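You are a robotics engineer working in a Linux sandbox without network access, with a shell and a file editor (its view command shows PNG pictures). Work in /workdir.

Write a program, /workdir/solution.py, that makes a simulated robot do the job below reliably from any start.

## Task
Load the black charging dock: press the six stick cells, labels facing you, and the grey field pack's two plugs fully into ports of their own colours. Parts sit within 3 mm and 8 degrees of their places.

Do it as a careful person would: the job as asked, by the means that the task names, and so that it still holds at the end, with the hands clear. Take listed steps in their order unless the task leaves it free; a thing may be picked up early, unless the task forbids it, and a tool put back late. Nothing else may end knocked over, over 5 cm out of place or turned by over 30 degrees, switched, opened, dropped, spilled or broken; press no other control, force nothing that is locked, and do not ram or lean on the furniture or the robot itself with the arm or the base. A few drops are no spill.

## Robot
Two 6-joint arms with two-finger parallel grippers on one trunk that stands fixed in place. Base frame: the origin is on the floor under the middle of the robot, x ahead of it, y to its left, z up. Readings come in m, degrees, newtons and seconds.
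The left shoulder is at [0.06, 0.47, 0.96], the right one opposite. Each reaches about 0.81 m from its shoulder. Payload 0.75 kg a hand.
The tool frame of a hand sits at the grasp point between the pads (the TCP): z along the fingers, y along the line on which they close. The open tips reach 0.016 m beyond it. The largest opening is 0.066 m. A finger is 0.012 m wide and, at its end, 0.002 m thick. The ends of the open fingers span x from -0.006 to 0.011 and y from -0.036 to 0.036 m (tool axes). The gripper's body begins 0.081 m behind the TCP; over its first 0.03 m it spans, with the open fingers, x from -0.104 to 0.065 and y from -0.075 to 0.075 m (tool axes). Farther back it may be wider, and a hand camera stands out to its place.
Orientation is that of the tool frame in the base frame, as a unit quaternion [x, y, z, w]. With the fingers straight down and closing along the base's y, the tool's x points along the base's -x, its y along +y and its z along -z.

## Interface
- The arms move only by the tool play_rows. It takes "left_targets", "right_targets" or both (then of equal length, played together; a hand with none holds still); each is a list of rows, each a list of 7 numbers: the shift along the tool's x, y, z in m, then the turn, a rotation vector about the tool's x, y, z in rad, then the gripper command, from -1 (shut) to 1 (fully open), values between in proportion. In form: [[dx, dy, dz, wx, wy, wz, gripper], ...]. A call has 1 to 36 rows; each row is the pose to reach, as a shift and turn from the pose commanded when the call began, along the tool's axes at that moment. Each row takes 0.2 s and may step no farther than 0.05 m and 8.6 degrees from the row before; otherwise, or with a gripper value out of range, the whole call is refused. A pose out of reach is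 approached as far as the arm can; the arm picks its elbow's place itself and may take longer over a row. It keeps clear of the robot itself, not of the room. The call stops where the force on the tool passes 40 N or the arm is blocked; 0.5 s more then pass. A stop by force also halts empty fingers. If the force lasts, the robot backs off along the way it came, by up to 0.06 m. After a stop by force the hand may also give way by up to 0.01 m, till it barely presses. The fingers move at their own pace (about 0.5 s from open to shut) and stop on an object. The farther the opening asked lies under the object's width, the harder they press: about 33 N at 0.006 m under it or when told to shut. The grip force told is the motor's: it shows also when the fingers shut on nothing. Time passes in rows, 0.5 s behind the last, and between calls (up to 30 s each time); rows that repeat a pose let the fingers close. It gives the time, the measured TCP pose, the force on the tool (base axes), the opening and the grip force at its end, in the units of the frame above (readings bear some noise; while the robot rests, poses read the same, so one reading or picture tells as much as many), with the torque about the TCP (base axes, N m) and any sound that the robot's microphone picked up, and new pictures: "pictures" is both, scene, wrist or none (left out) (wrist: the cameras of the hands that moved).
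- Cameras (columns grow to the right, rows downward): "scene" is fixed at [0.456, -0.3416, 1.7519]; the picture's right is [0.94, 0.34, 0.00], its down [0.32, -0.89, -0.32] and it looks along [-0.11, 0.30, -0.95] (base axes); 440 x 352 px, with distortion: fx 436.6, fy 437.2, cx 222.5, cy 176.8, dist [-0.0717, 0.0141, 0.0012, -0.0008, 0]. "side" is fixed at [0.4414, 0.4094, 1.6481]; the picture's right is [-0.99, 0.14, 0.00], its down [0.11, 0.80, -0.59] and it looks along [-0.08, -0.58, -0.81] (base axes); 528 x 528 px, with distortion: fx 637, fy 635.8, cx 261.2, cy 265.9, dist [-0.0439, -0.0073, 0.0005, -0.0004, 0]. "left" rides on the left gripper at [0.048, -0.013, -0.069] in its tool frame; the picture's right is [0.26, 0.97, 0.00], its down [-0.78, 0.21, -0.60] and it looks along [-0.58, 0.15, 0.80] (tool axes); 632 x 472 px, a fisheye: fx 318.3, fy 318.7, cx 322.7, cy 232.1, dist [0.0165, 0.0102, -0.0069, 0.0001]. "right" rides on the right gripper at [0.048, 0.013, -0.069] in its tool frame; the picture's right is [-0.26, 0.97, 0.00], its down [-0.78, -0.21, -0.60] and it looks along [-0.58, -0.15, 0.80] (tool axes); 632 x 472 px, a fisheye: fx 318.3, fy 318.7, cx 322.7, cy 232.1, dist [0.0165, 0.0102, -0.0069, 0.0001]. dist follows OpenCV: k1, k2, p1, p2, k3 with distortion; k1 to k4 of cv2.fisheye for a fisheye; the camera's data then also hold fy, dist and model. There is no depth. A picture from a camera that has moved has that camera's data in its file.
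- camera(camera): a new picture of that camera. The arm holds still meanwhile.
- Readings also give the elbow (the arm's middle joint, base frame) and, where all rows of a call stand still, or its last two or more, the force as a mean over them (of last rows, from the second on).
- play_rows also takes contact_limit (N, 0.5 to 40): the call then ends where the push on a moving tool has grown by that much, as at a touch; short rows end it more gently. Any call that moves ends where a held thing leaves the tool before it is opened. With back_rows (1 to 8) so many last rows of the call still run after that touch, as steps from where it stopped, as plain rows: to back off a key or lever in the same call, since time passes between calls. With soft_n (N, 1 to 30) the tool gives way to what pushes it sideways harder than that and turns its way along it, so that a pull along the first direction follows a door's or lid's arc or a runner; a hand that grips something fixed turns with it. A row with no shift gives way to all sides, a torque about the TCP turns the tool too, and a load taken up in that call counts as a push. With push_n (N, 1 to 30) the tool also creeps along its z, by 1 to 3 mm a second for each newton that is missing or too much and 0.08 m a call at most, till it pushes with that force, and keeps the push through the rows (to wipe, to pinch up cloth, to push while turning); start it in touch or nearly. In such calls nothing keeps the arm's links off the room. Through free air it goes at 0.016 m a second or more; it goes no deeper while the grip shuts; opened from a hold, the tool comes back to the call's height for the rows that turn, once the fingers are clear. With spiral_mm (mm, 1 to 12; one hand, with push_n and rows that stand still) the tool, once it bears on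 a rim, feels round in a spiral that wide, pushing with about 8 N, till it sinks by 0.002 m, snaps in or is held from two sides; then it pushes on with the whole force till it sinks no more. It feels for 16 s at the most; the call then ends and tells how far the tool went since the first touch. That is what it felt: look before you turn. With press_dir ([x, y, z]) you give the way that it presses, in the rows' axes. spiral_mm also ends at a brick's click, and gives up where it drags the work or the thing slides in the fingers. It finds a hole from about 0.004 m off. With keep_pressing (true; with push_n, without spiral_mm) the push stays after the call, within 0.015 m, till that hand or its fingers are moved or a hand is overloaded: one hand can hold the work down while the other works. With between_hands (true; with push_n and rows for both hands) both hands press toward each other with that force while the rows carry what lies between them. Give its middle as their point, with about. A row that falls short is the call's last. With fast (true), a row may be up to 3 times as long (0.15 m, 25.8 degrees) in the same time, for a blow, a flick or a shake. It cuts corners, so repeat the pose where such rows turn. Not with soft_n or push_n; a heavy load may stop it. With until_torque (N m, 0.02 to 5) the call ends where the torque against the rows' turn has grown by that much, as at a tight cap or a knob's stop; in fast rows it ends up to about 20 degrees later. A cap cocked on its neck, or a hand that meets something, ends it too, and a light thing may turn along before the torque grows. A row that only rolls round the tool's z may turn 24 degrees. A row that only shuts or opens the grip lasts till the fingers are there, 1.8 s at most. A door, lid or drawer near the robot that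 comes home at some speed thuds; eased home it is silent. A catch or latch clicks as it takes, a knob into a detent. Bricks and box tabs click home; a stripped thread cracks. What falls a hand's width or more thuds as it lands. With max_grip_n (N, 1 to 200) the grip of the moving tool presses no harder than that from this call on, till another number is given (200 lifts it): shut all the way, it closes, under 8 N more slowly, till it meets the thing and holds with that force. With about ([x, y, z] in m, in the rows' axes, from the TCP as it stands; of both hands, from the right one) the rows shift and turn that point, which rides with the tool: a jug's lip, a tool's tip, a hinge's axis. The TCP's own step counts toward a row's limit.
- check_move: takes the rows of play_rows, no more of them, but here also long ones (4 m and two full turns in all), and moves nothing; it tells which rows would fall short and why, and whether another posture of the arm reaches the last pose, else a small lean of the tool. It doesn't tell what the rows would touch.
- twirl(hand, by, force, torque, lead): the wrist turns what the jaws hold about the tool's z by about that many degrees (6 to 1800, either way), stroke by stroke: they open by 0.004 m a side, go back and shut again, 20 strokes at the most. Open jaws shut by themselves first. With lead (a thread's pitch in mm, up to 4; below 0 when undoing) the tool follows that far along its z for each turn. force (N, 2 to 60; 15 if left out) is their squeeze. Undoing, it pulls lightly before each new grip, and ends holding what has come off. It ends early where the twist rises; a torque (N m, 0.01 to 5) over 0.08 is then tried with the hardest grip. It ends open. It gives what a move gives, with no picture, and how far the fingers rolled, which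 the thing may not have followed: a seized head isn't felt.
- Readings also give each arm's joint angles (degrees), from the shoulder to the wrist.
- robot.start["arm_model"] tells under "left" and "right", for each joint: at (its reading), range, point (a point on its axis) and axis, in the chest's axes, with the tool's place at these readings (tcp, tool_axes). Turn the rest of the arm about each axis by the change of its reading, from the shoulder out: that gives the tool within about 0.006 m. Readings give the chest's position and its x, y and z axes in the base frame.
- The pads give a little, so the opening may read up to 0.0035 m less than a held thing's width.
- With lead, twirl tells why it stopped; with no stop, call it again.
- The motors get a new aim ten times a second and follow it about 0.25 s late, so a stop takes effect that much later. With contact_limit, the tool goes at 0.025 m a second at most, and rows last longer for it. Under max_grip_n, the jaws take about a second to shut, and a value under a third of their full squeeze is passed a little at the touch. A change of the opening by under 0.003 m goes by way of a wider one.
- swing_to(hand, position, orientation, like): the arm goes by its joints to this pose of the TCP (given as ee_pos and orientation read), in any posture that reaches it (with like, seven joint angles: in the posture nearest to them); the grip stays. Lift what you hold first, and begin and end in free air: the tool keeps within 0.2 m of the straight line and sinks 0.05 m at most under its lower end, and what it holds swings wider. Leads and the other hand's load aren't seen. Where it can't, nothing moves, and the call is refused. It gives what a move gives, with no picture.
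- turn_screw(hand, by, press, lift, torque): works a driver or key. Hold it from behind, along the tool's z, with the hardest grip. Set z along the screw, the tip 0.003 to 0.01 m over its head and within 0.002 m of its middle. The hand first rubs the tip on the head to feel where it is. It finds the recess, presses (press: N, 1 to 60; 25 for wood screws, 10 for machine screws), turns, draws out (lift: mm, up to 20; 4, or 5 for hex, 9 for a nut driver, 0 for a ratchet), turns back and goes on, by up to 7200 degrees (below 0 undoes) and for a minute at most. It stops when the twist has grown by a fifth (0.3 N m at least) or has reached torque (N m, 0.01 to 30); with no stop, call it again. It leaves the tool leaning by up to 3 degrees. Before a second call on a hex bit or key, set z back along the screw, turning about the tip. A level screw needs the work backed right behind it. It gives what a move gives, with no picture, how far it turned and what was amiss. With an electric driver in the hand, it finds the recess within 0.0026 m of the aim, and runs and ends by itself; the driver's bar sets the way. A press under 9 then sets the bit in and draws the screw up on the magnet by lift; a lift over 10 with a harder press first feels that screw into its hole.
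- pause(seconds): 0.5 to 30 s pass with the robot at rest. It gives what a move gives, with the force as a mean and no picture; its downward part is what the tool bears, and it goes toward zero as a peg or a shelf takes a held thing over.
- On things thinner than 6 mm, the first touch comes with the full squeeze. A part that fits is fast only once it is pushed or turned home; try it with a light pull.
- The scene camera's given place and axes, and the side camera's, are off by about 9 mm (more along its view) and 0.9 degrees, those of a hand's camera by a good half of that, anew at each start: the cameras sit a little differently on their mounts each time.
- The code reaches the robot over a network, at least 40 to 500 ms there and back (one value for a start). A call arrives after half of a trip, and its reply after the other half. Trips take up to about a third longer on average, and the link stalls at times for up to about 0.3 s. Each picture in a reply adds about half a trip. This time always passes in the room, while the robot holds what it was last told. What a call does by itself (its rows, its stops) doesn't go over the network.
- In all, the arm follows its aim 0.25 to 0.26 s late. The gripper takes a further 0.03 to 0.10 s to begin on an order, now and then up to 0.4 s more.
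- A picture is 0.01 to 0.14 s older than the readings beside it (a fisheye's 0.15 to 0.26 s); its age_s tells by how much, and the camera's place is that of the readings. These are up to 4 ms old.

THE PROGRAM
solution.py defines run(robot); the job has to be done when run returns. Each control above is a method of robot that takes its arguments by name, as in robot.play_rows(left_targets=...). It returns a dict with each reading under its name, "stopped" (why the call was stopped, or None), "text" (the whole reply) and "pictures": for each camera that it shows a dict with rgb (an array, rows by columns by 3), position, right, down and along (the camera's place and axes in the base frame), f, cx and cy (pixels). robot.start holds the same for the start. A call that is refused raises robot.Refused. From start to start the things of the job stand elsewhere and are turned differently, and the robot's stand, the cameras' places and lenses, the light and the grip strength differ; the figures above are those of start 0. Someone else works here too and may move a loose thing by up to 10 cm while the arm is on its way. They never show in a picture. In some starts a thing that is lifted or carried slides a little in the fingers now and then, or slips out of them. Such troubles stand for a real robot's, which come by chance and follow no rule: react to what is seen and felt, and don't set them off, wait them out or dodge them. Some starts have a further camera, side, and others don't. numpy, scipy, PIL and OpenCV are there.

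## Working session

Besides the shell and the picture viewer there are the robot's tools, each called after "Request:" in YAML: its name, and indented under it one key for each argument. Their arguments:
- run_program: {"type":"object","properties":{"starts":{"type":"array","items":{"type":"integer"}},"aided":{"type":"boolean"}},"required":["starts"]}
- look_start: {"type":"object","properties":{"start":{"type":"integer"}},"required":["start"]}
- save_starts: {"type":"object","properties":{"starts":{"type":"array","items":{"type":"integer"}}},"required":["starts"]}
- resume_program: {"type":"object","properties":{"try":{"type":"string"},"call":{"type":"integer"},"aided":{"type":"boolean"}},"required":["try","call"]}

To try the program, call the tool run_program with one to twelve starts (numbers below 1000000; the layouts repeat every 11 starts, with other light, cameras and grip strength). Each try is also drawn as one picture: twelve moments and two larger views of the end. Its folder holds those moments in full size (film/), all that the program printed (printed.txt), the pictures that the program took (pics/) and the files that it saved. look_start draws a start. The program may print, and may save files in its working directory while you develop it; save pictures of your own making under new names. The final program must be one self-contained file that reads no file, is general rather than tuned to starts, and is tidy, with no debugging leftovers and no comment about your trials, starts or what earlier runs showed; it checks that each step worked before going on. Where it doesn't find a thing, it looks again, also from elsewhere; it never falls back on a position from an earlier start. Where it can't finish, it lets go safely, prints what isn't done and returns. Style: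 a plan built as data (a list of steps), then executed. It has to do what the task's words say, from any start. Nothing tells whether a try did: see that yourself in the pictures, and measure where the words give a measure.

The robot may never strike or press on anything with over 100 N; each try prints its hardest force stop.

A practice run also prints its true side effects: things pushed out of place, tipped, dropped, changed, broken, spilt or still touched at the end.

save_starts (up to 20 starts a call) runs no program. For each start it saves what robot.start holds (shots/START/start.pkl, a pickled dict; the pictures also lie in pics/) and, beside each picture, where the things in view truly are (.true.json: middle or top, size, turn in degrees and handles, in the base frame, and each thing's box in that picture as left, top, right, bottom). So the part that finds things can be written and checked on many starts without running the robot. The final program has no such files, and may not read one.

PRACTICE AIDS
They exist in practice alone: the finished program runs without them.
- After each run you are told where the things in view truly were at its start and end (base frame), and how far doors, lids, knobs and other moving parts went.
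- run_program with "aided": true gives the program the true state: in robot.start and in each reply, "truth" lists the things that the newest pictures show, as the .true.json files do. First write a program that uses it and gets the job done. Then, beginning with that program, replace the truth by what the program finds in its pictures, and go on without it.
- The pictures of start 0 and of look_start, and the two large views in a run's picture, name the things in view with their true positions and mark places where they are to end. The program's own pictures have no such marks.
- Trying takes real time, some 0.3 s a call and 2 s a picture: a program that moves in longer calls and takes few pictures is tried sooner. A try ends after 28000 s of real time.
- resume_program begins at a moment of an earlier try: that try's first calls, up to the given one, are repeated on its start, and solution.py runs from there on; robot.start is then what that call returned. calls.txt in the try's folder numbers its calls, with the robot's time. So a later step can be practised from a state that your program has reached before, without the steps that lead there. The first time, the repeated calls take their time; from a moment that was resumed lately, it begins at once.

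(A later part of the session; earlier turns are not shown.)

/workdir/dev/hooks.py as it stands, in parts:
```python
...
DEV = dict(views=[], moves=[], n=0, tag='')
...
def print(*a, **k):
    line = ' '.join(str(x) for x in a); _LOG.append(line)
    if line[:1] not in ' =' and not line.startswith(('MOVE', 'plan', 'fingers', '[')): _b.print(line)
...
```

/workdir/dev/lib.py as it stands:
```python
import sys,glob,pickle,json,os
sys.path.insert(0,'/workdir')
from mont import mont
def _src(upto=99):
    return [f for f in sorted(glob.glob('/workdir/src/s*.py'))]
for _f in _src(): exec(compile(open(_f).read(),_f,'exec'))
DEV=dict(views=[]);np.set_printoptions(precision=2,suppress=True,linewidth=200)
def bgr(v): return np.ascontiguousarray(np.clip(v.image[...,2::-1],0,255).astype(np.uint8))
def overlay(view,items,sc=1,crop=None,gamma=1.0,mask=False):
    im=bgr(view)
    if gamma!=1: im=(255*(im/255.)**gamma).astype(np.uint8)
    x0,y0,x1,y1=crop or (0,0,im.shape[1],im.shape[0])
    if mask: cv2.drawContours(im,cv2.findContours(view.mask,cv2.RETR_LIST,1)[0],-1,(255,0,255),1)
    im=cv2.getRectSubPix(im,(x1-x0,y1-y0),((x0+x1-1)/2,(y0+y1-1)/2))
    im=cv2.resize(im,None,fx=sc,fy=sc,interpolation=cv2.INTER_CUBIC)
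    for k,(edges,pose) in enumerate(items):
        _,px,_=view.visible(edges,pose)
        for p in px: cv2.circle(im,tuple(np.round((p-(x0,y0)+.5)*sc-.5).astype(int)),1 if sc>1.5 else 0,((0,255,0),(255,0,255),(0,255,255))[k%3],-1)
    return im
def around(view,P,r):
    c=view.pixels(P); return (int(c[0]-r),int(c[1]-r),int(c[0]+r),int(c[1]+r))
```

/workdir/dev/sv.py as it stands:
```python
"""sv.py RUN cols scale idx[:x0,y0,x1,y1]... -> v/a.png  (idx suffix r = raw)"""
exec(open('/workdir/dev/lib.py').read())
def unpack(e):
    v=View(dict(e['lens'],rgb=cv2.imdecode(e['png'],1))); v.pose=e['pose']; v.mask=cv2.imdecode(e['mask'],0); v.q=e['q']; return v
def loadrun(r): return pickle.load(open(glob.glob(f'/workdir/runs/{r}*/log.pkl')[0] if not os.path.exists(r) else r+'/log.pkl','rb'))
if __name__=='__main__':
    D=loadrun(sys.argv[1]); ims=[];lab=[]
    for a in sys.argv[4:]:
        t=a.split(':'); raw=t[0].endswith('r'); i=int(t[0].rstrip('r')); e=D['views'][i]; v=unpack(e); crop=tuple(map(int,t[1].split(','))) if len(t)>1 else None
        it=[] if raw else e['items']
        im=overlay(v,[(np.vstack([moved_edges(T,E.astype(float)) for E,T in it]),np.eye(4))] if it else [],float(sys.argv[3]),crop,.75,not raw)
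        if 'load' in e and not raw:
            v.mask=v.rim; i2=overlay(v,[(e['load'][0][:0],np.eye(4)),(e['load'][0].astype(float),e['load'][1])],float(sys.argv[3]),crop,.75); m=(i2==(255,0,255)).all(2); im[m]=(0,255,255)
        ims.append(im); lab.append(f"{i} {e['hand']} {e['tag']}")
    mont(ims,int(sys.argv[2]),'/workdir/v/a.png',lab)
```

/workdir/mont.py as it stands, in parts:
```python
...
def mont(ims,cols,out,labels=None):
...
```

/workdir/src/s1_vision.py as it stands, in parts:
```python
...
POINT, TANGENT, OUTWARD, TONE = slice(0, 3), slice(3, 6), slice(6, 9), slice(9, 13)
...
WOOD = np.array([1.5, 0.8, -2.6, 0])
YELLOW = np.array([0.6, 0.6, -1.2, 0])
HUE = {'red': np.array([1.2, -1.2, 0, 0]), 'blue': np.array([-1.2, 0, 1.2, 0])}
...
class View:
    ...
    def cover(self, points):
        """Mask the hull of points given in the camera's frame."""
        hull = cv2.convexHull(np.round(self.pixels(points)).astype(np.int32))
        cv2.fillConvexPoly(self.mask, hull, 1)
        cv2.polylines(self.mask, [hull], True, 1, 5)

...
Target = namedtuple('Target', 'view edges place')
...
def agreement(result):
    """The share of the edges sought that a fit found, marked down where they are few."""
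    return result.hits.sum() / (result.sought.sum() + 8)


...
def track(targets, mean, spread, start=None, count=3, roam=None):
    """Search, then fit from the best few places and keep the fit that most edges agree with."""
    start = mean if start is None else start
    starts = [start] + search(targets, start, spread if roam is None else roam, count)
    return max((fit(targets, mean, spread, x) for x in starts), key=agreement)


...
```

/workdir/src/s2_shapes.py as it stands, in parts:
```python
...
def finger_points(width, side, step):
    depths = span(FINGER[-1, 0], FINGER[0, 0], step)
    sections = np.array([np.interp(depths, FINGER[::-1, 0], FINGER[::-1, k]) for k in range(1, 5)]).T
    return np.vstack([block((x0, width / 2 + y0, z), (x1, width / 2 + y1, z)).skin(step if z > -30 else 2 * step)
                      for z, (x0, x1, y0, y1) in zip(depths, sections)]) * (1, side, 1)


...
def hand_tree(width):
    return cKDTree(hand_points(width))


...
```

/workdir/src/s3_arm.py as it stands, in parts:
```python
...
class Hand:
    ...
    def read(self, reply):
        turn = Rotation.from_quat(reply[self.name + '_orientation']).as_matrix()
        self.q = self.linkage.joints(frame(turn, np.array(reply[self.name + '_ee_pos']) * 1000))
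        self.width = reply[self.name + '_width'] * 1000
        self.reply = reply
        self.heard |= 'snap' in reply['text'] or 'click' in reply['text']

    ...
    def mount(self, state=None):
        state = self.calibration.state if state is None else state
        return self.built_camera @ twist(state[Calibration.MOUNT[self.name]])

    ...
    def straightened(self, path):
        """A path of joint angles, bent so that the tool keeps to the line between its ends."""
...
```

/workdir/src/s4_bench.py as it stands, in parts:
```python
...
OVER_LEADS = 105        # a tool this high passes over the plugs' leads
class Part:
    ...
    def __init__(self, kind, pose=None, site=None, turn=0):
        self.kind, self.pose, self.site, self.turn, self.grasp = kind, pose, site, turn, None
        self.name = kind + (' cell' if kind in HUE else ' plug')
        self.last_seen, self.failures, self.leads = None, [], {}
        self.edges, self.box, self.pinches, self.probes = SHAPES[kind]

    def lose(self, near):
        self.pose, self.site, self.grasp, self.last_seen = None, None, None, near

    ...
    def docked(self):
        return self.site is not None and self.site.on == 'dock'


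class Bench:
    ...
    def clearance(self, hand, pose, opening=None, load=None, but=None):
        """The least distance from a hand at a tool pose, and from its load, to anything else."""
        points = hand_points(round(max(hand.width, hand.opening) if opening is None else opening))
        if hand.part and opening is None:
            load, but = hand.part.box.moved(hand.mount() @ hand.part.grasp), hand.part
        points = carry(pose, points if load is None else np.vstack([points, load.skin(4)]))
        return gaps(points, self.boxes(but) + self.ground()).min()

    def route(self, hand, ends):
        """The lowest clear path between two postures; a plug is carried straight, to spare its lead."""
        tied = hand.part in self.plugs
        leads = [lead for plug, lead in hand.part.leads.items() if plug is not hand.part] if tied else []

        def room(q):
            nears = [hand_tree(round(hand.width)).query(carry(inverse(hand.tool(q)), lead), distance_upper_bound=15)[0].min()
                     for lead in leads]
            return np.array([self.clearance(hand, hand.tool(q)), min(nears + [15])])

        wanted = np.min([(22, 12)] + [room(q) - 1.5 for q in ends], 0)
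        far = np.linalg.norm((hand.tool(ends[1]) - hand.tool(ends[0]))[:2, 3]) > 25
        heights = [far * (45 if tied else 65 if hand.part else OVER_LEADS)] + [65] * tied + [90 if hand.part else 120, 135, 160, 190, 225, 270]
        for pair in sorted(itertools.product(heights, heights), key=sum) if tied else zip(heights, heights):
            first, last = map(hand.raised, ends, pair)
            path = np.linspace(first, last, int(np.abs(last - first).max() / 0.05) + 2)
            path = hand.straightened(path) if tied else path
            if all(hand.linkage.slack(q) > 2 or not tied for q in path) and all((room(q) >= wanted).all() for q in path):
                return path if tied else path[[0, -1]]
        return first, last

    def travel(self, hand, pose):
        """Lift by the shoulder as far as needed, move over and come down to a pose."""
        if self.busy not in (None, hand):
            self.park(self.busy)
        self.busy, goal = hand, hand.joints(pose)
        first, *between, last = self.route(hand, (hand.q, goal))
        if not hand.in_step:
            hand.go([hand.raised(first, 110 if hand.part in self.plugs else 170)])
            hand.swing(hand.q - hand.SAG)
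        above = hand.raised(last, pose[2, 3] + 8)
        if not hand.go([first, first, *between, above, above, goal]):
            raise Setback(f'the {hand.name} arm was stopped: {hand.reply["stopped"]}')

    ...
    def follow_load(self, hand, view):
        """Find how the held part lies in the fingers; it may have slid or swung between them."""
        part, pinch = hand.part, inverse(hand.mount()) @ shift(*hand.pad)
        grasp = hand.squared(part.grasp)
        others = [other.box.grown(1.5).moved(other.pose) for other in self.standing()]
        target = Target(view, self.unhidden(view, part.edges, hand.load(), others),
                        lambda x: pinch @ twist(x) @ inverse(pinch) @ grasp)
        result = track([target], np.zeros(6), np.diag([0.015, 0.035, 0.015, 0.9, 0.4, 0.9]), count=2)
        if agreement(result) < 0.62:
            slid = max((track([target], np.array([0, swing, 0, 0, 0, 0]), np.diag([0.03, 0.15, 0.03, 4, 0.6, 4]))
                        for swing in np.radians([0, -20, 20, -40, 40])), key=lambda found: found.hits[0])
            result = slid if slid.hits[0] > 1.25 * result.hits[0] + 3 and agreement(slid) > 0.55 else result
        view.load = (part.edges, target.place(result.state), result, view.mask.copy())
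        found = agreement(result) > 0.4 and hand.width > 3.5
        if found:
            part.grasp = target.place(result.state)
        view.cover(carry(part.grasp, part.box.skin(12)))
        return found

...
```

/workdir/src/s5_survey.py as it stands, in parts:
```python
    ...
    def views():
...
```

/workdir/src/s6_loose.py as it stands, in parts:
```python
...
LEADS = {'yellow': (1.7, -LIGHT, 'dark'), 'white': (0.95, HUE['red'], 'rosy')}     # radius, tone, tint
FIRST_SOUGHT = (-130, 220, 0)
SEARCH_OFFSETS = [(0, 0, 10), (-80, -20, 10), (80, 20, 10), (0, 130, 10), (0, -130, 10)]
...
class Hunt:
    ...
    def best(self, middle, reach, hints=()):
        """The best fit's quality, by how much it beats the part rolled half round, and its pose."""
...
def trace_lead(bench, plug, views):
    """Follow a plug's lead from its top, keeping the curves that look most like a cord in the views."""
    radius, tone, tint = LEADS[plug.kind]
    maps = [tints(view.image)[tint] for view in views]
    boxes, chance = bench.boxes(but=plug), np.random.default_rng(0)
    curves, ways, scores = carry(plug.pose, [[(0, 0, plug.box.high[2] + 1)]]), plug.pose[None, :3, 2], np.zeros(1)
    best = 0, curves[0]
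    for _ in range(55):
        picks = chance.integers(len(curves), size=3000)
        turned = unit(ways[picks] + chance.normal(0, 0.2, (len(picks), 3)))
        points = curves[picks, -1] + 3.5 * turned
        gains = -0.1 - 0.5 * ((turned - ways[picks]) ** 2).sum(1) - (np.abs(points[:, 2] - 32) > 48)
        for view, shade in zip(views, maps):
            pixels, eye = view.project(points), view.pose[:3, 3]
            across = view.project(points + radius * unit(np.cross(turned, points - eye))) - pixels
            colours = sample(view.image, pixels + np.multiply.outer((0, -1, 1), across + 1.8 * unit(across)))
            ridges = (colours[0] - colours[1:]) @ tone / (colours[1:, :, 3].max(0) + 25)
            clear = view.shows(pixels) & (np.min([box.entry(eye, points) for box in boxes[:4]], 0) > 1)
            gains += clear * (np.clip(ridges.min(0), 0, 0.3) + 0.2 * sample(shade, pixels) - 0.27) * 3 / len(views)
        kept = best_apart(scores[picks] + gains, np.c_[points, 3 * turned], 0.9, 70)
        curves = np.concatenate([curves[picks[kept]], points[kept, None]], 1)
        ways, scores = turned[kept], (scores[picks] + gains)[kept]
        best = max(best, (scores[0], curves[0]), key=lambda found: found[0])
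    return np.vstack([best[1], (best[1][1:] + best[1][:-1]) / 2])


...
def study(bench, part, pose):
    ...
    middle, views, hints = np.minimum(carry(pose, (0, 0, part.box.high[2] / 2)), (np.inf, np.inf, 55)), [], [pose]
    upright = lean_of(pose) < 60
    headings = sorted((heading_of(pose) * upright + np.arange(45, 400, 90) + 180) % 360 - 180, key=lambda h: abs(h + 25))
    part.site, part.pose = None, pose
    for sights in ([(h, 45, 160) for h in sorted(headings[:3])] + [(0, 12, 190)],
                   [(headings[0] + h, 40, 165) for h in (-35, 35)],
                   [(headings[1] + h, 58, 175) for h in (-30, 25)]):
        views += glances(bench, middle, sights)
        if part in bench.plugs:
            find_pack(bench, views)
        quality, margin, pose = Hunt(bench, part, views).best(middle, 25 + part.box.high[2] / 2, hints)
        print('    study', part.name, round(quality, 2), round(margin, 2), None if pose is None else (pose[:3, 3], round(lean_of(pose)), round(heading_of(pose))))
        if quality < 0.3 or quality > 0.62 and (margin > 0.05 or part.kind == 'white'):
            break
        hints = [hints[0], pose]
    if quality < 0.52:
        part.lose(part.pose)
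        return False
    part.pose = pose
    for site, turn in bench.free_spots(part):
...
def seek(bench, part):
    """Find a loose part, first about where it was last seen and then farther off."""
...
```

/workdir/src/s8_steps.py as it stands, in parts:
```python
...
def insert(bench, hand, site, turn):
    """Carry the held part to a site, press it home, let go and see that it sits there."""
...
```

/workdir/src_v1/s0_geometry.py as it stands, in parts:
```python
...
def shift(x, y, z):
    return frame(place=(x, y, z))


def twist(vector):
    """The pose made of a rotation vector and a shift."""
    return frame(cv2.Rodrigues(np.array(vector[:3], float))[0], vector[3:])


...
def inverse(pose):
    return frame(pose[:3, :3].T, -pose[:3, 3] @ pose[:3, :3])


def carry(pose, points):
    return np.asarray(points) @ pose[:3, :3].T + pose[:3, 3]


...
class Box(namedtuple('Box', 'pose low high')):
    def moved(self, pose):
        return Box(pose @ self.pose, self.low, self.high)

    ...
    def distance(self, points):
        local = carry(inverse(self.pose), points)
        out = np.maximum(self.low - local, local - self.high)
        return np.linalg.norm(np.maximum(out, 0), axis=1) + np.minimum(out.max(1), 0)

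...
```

View /workdir/v/a.png

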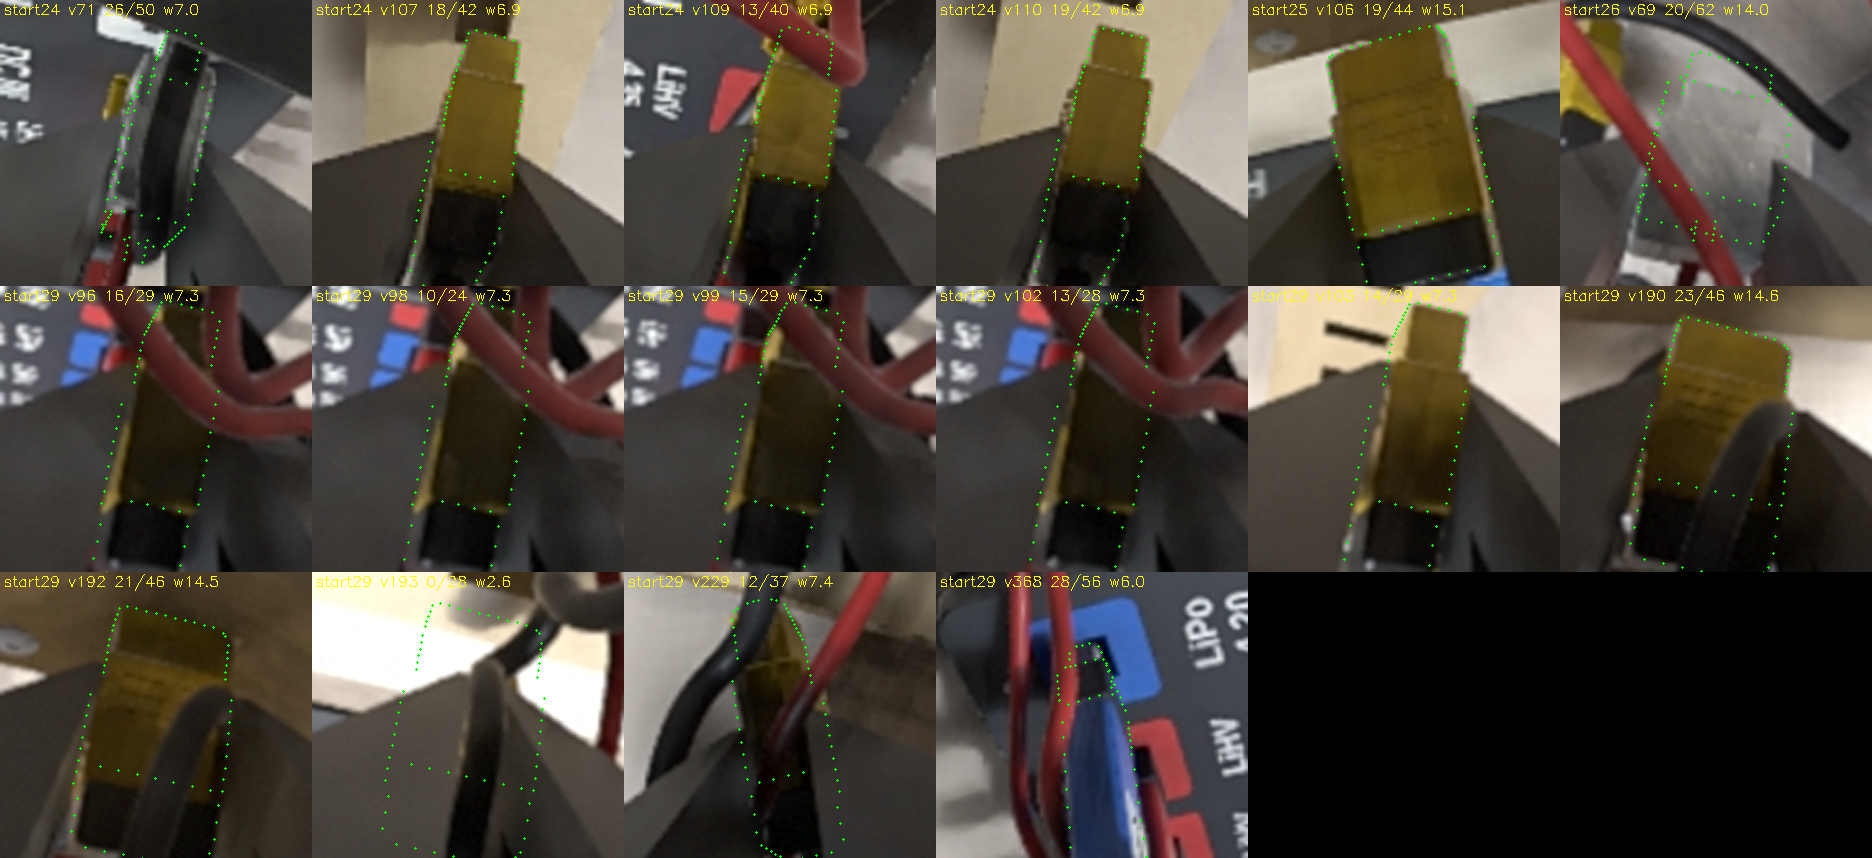

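```bash
cd /workdir && cat > dev/yt.py <<'EOF'
exec(open('/workdir/dev/sv.py').read().split("\nif __name__")[0])
Y0=YELLOW.copy(); res=[]
tones=[Y0,np.array([.45,.45,-1.2,0]),np.array([.35,.35,-1.2,0]),np.array([.25,.25,-1.2,0]),np.array([.1,.1,-1.2,0])]
for r in ('014_start23','014_start24','014_start25','014_start26','014_start28','014_start29','014_start31','014_start32'):
    D=loadrun(r); k=0
    for i,e in enumerate(D['views']):
        if 'load' in e and np.isclose(e['load'][0][:,TONE],Y0).all(1).any() and e['width']>4:
            k+=1
            if k>8: break
            v=unpack(e); v.mask=v.rim.copy()
            for side in (-1,1): v.cover(carry(inverse(e['mount']),finger_points(e['width'],side,12)))
            E,T=e['load']; E=E.astype(float); row=[]
            for t in tones:
                E2=E.copy(); E2[np.isclose(E[:,TONE],Y0,atol=1e-3).all(1),TONE]=t
                f=track([Target(v,E2,lambda x:T@shift(0,0,15)@twist(x)@shift(0,0,-15))],np.zeros(6),np.diag([.02,.02,.02,.7,.7,.7]),count=2); row.append(agreement(f))
            res.append(row); print(r,i,round(e['width']),np.array(row))
print(np.mean(res,0),np.percentile(res,15,axis=0))
EOF
python3 dev/yt.py
```

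```text
014_start24 91 14 [0.68 0.68 0.74 0.74 0.74]
014_start24 92 14 [0.78 0.83 0.83 0.83 0.76]
014_start24 93 14 [0.48 0.71 0.76 0.74 0.61]
014_start24 107 7 [0.38 0.72 0.7  0.66 0.63]
014_start24 108 7 [0.56 0.47 0.47 0.45 0.5 ]
014_start24 109 7 [0.37 0.43 0.41 0.35 0.36]
014_start24 110 7 [0.39 0.66 0.68 0.64 0.62]
014_start25 92 14 [0.6  0.74 0.7  0.7  0.66]
014_start25 93 14 [0.56 0.7  0.7  0.72 0.69]
014_start25 94 14 [0.8  0.8  0.76 0.63 0.54]
014_start25 106 15 [0.38 0.75 0.79 0.83 0.79]
014_start25 107 15 [0.66 0.72 0.74 0.75 0.7 ]
014_start25 108 15 [0.69 0.72 0.64 0.62 0.58]
014_start26 79 15 [0.65 0.58 0.6  0.62 0.62]
014_start26 80 15 [0.69 0.82 0.78 0.76 0.75]
014_start26 81 15 [0.55 0.45 0.45 0.45 0.44]
014_start28 110 15 [0.64 0.76 0.66 0.66 0.61]
014_start28 111 15 [0.69 0.71 0.76 0.75 0.56]
014_start28 112 15 [0.73 0.71 0.75 0.73 0.66]
014_start29 92 7 [0.6  0.49 0.49 0.49 0.46]
014_start29 93 7 [0.76 0.43 0.41 0.49 0.59]
014_start29 94 7 [0.7  0.54 0.35 0.43 0.36]
014_start29 95 7 [0.46 0.35 0.34 0.3  0.3 ]
014_start29 96 7 [0.43 0.32 0.22 0.32 0.22]
014_start29 97 7 [0.46 0.42 0.42 0.37 0.35]
014_start29 98 7 [0.38 0.25 0.19 0.17 0.27]
014_start29 99 7 [0.41 0.35 0.29 0.22 0.26]
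014_start31 94 14 [0.76 0.71 0.76 0.73 0.73]
014_start31 95 14 [0.73 0.73 0.65 0.65 0.51]
014_start31 96 14 [0.67 0.69 0.69 0.69 0.59]
014_start31 104 15 [0.64 0.66 0.62 0.55 0.51]
014_start31 105 15 [0.59 0.52 0.5  0.45 0.47]
014_start31 106 15 [0.6  0.57 0.54 0.55 0.55]
[0.59 0.61 0.59 0.58 0.55] [0.4  0.43 0.39 0.37 0.36]
```

```bash
cd /workdir && cat > dev/ed1.py <<'EOF'
import re
def sub(f,a,b,n=1):
    p='/workdir/src/'+f; s=open(p).read(); assert s.count(a)>=1,(f,a); assert n!=1 or s.count(a)==1,(f,a,s.count(a)); open(p,'w').write(s.replace(a,b))
def between(f,a,b,new):
    p='/workdir/src/'+f; s=open(p).read(); i=s.index(a); j=s.index(b,i) if b else len(s); open(p,'w').write(s[:i]+new+s[j:])
EOF
cat > /tmp/e.py <<'EOF'
exec(open('/workdir/dev/ed1.py').read())
sub('s1_vision.py','YELLOW = np.array([0.6, 0.6, -1.2, 0])','YELLOW = np.array([0.48, 0.48, -1.2, 0])')
# ---- bench
sub('s4_bench.py','self.last_seen, self.failures, self.leads = None, [], {}','self.last_seen, self.failures, self.lead, self.drawn = None, [], np.zeros((0, 3)), 0\n        self.back_off = 30 if kind in HUE else 70       # a hand comes and goes along its fingers from so far')
between('s4_bench.py','    def route(self','    def travel(self','''    def other_lead(self, part):
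        """The points of the leads that are not this part's own."""
        return np.vstack([plug.lead for plug in self.plugs if plug is not part])

    def route(self, hand, ends):
        """The lowest clear path between two postures; a plug is carried low and straight, to spare its lead."""
        tied, tried = hand.part in self.plugs, []

        def room(q):
            tool, free = hand.tool(q), 12
            if tied:
                lead = carry(inverse(tool), self.other_lead(hand.part))
                free = np.minimum(hand_tree(round(hand.width)).query(lead, distance_upper_bound=free)[0],
                                  hand.part.box.moved(hand.mount() @ hand.part.grasp).distance(lead)).min(initial=free)
            return np.array([self.clearance(hand, tool), free])

        wanted = np.min([(22, 10)] + [room(q) - 1.5 for q in ends], 0)
        far = np.linalg.norm((hand.tool(ends[1]) - hand.tool(ends[0]))[:2, 3]) > 25
        if tied:
            pairs = sorted(itertools.product((45 * far, 65, 85, 105, 125), repeat=2), key=sum)
        else:
            pairs = [(height, height) for height in ((65 * far, 90) if hand.part else (OVER_LEADS * far, 120)) + (135, 160, 190, 225, 270)]
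        for pair in pairs:
            first, last = map(hand.raised, ends, pair)
            path = np.linspace(first, last, int(np.abs(last - first).max() / 0.05) + 2)
            if tied and min(map(hand.linkage.slack, hand.straightened(path))) > 2:
                path = hand.straightened(path)
            lack = max(np.maximum(wanted - room(q), 0) @ (5, 1) for q in path)
            tried.append((lack and lack + sum(pair) / 50, path if tied else path[[0, -1]]))
            if not lack:
                break
        return min(tried, key=lambda option: option[0])[1]

''')
sub('s4_bench.py','found = agreement(result) > 0.4 and hand.width > 3.5','found = agreement(result) > (0.4 if part in self.cells else 0.22) and hand.width > 3.5')
# ---- loose things
sub('s6_loose.py','''    """Follow a plug's lead from its top, keeping the curves that look most like a cord in the views."""''','''    """Points along a plug's lead from its top, found by keeping the curves that look most like a cord in the views."""''')
sub('s6_loose.py','points = curves[picks, -1] + 3.5 * turned','points = curves[picks, -1] + 2 * LEAD_STEP * turned')
sub('s6_loose.py','    return np.vstack([best[1], (best[1][1:] + best[1][:-1]) / 2])','    twice = np.repeat(best[1], 2, 0)\n    return (twice[1:] + twice[:-1]) / 2')
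sub('s6_loose.py',"FIRST_SOUGHT =","LEAD_STEP = 1.75\nFIRST_SOUGHT =")
sub('s6_loose.py','''    if part in bench.plugs:
        part.leads = {plug: trace_lead(bench, plug, views) for plug in bench.plugs if plug.pose is not None}
        DEV.setdefault('leads', []).append((len(DEV['views']), part.kind, pose, list(part.leads.values())))
''','''    bench.views += views
''')
open('/workdir/src/s6_loose.py','a').write('''

def find_plugs(bench):
    """Take a fresh look at the plugs that are not docked, and trace both leads."""
    bench.views = []
    for plug in bench.plugs:
        if not plug.docked():
            plug.lose(plug.last_seen if plug.pose is None else plug.pose)
            seek(bench, plug)
    for plug in bench.plugs:
        plug.lead = trace_lead(bench, plug, bench.views) if plug.pose is not None and bench.views else np.zeros((0, 3))
    DEV.setdefault('leads', []).append(([v.call for v in bench.views], [p.pose for p in bench.plugs], [p.lead for p in bench.plugs]))
''')
EOF
python3 /tmp/e.py && grep -n "bench.views\|self.views" src/*.py | head -30; python3 - <<'EOF'
import sys; sys.path.insert(0,'/workdir')
from mont import mont
import cv2
ims=[cv2.imread(f'/workdir/shots/{s}/pics/000_scene.png') for s in range(11)]
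mont(ims,4,'/workdir/v/a.png',[str(i) for i in range(11)])
EOF
```

```text
src/s4_bench.py:38:        self.cells, self.plugs, self.sites, self.views = [], [Part('yellow'), Part('white')], list(PLUG_SITES), []
src/s5_survey.py:59:    bench.views += locked
src/s5_survey.py:71:                             for view in bench.views])
src/s5_survey.py:112:            colour, turn, margin = read_cell(bench, bench.views, seat)
src/s5_survey.py:116:            bench.views += [view] if view and view.locked else []
src/s5_survey.py:119:        _, share = bench.refit(cell, bench.views, cell.pose, (0.01, 0.01, 0.03, 0.4, 0.4, 0.4))
src/s6_loose.py:36:        self.bench, self.part, self.views, self.boxes = bench, part, views, bench.boxes(but=part)
src/s6_loose.py:46:        return [np.min([box.entry(view.pose[:3, 3], points) for box in self.boxes], 0) > 1 for view in self.views]
src/s6_loose.py:71:        seeds = np.vstack([some[self.share(some, tint, [1] * len(self.views)) > 0.3] for some in np.array_split(seeds, 20)])
src/s6_loose.py:97:            pose, share = self.bench.refit(self.part, self.views, guess @ spin(Z, roll), spread, count, self.pivot)
src/s6_loose.py:103:        if not self.views:
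src/s6_loose.py:172:    bench.views += views
src/s6_loose.py:200:    bench.views = []
src/s6_loose.py:206:        plug.lead = trace_lead(bench, plug, bench.views) if plug.pose is not None and bench.views else np.zeros((0, 3))
src/s6_loose.py:207:    DEV.setdefault('leads', []).append(([v.call for v in bench.views], [p.pose for p in bench.plugs], [p.lead for p in bench.plugs]))
```

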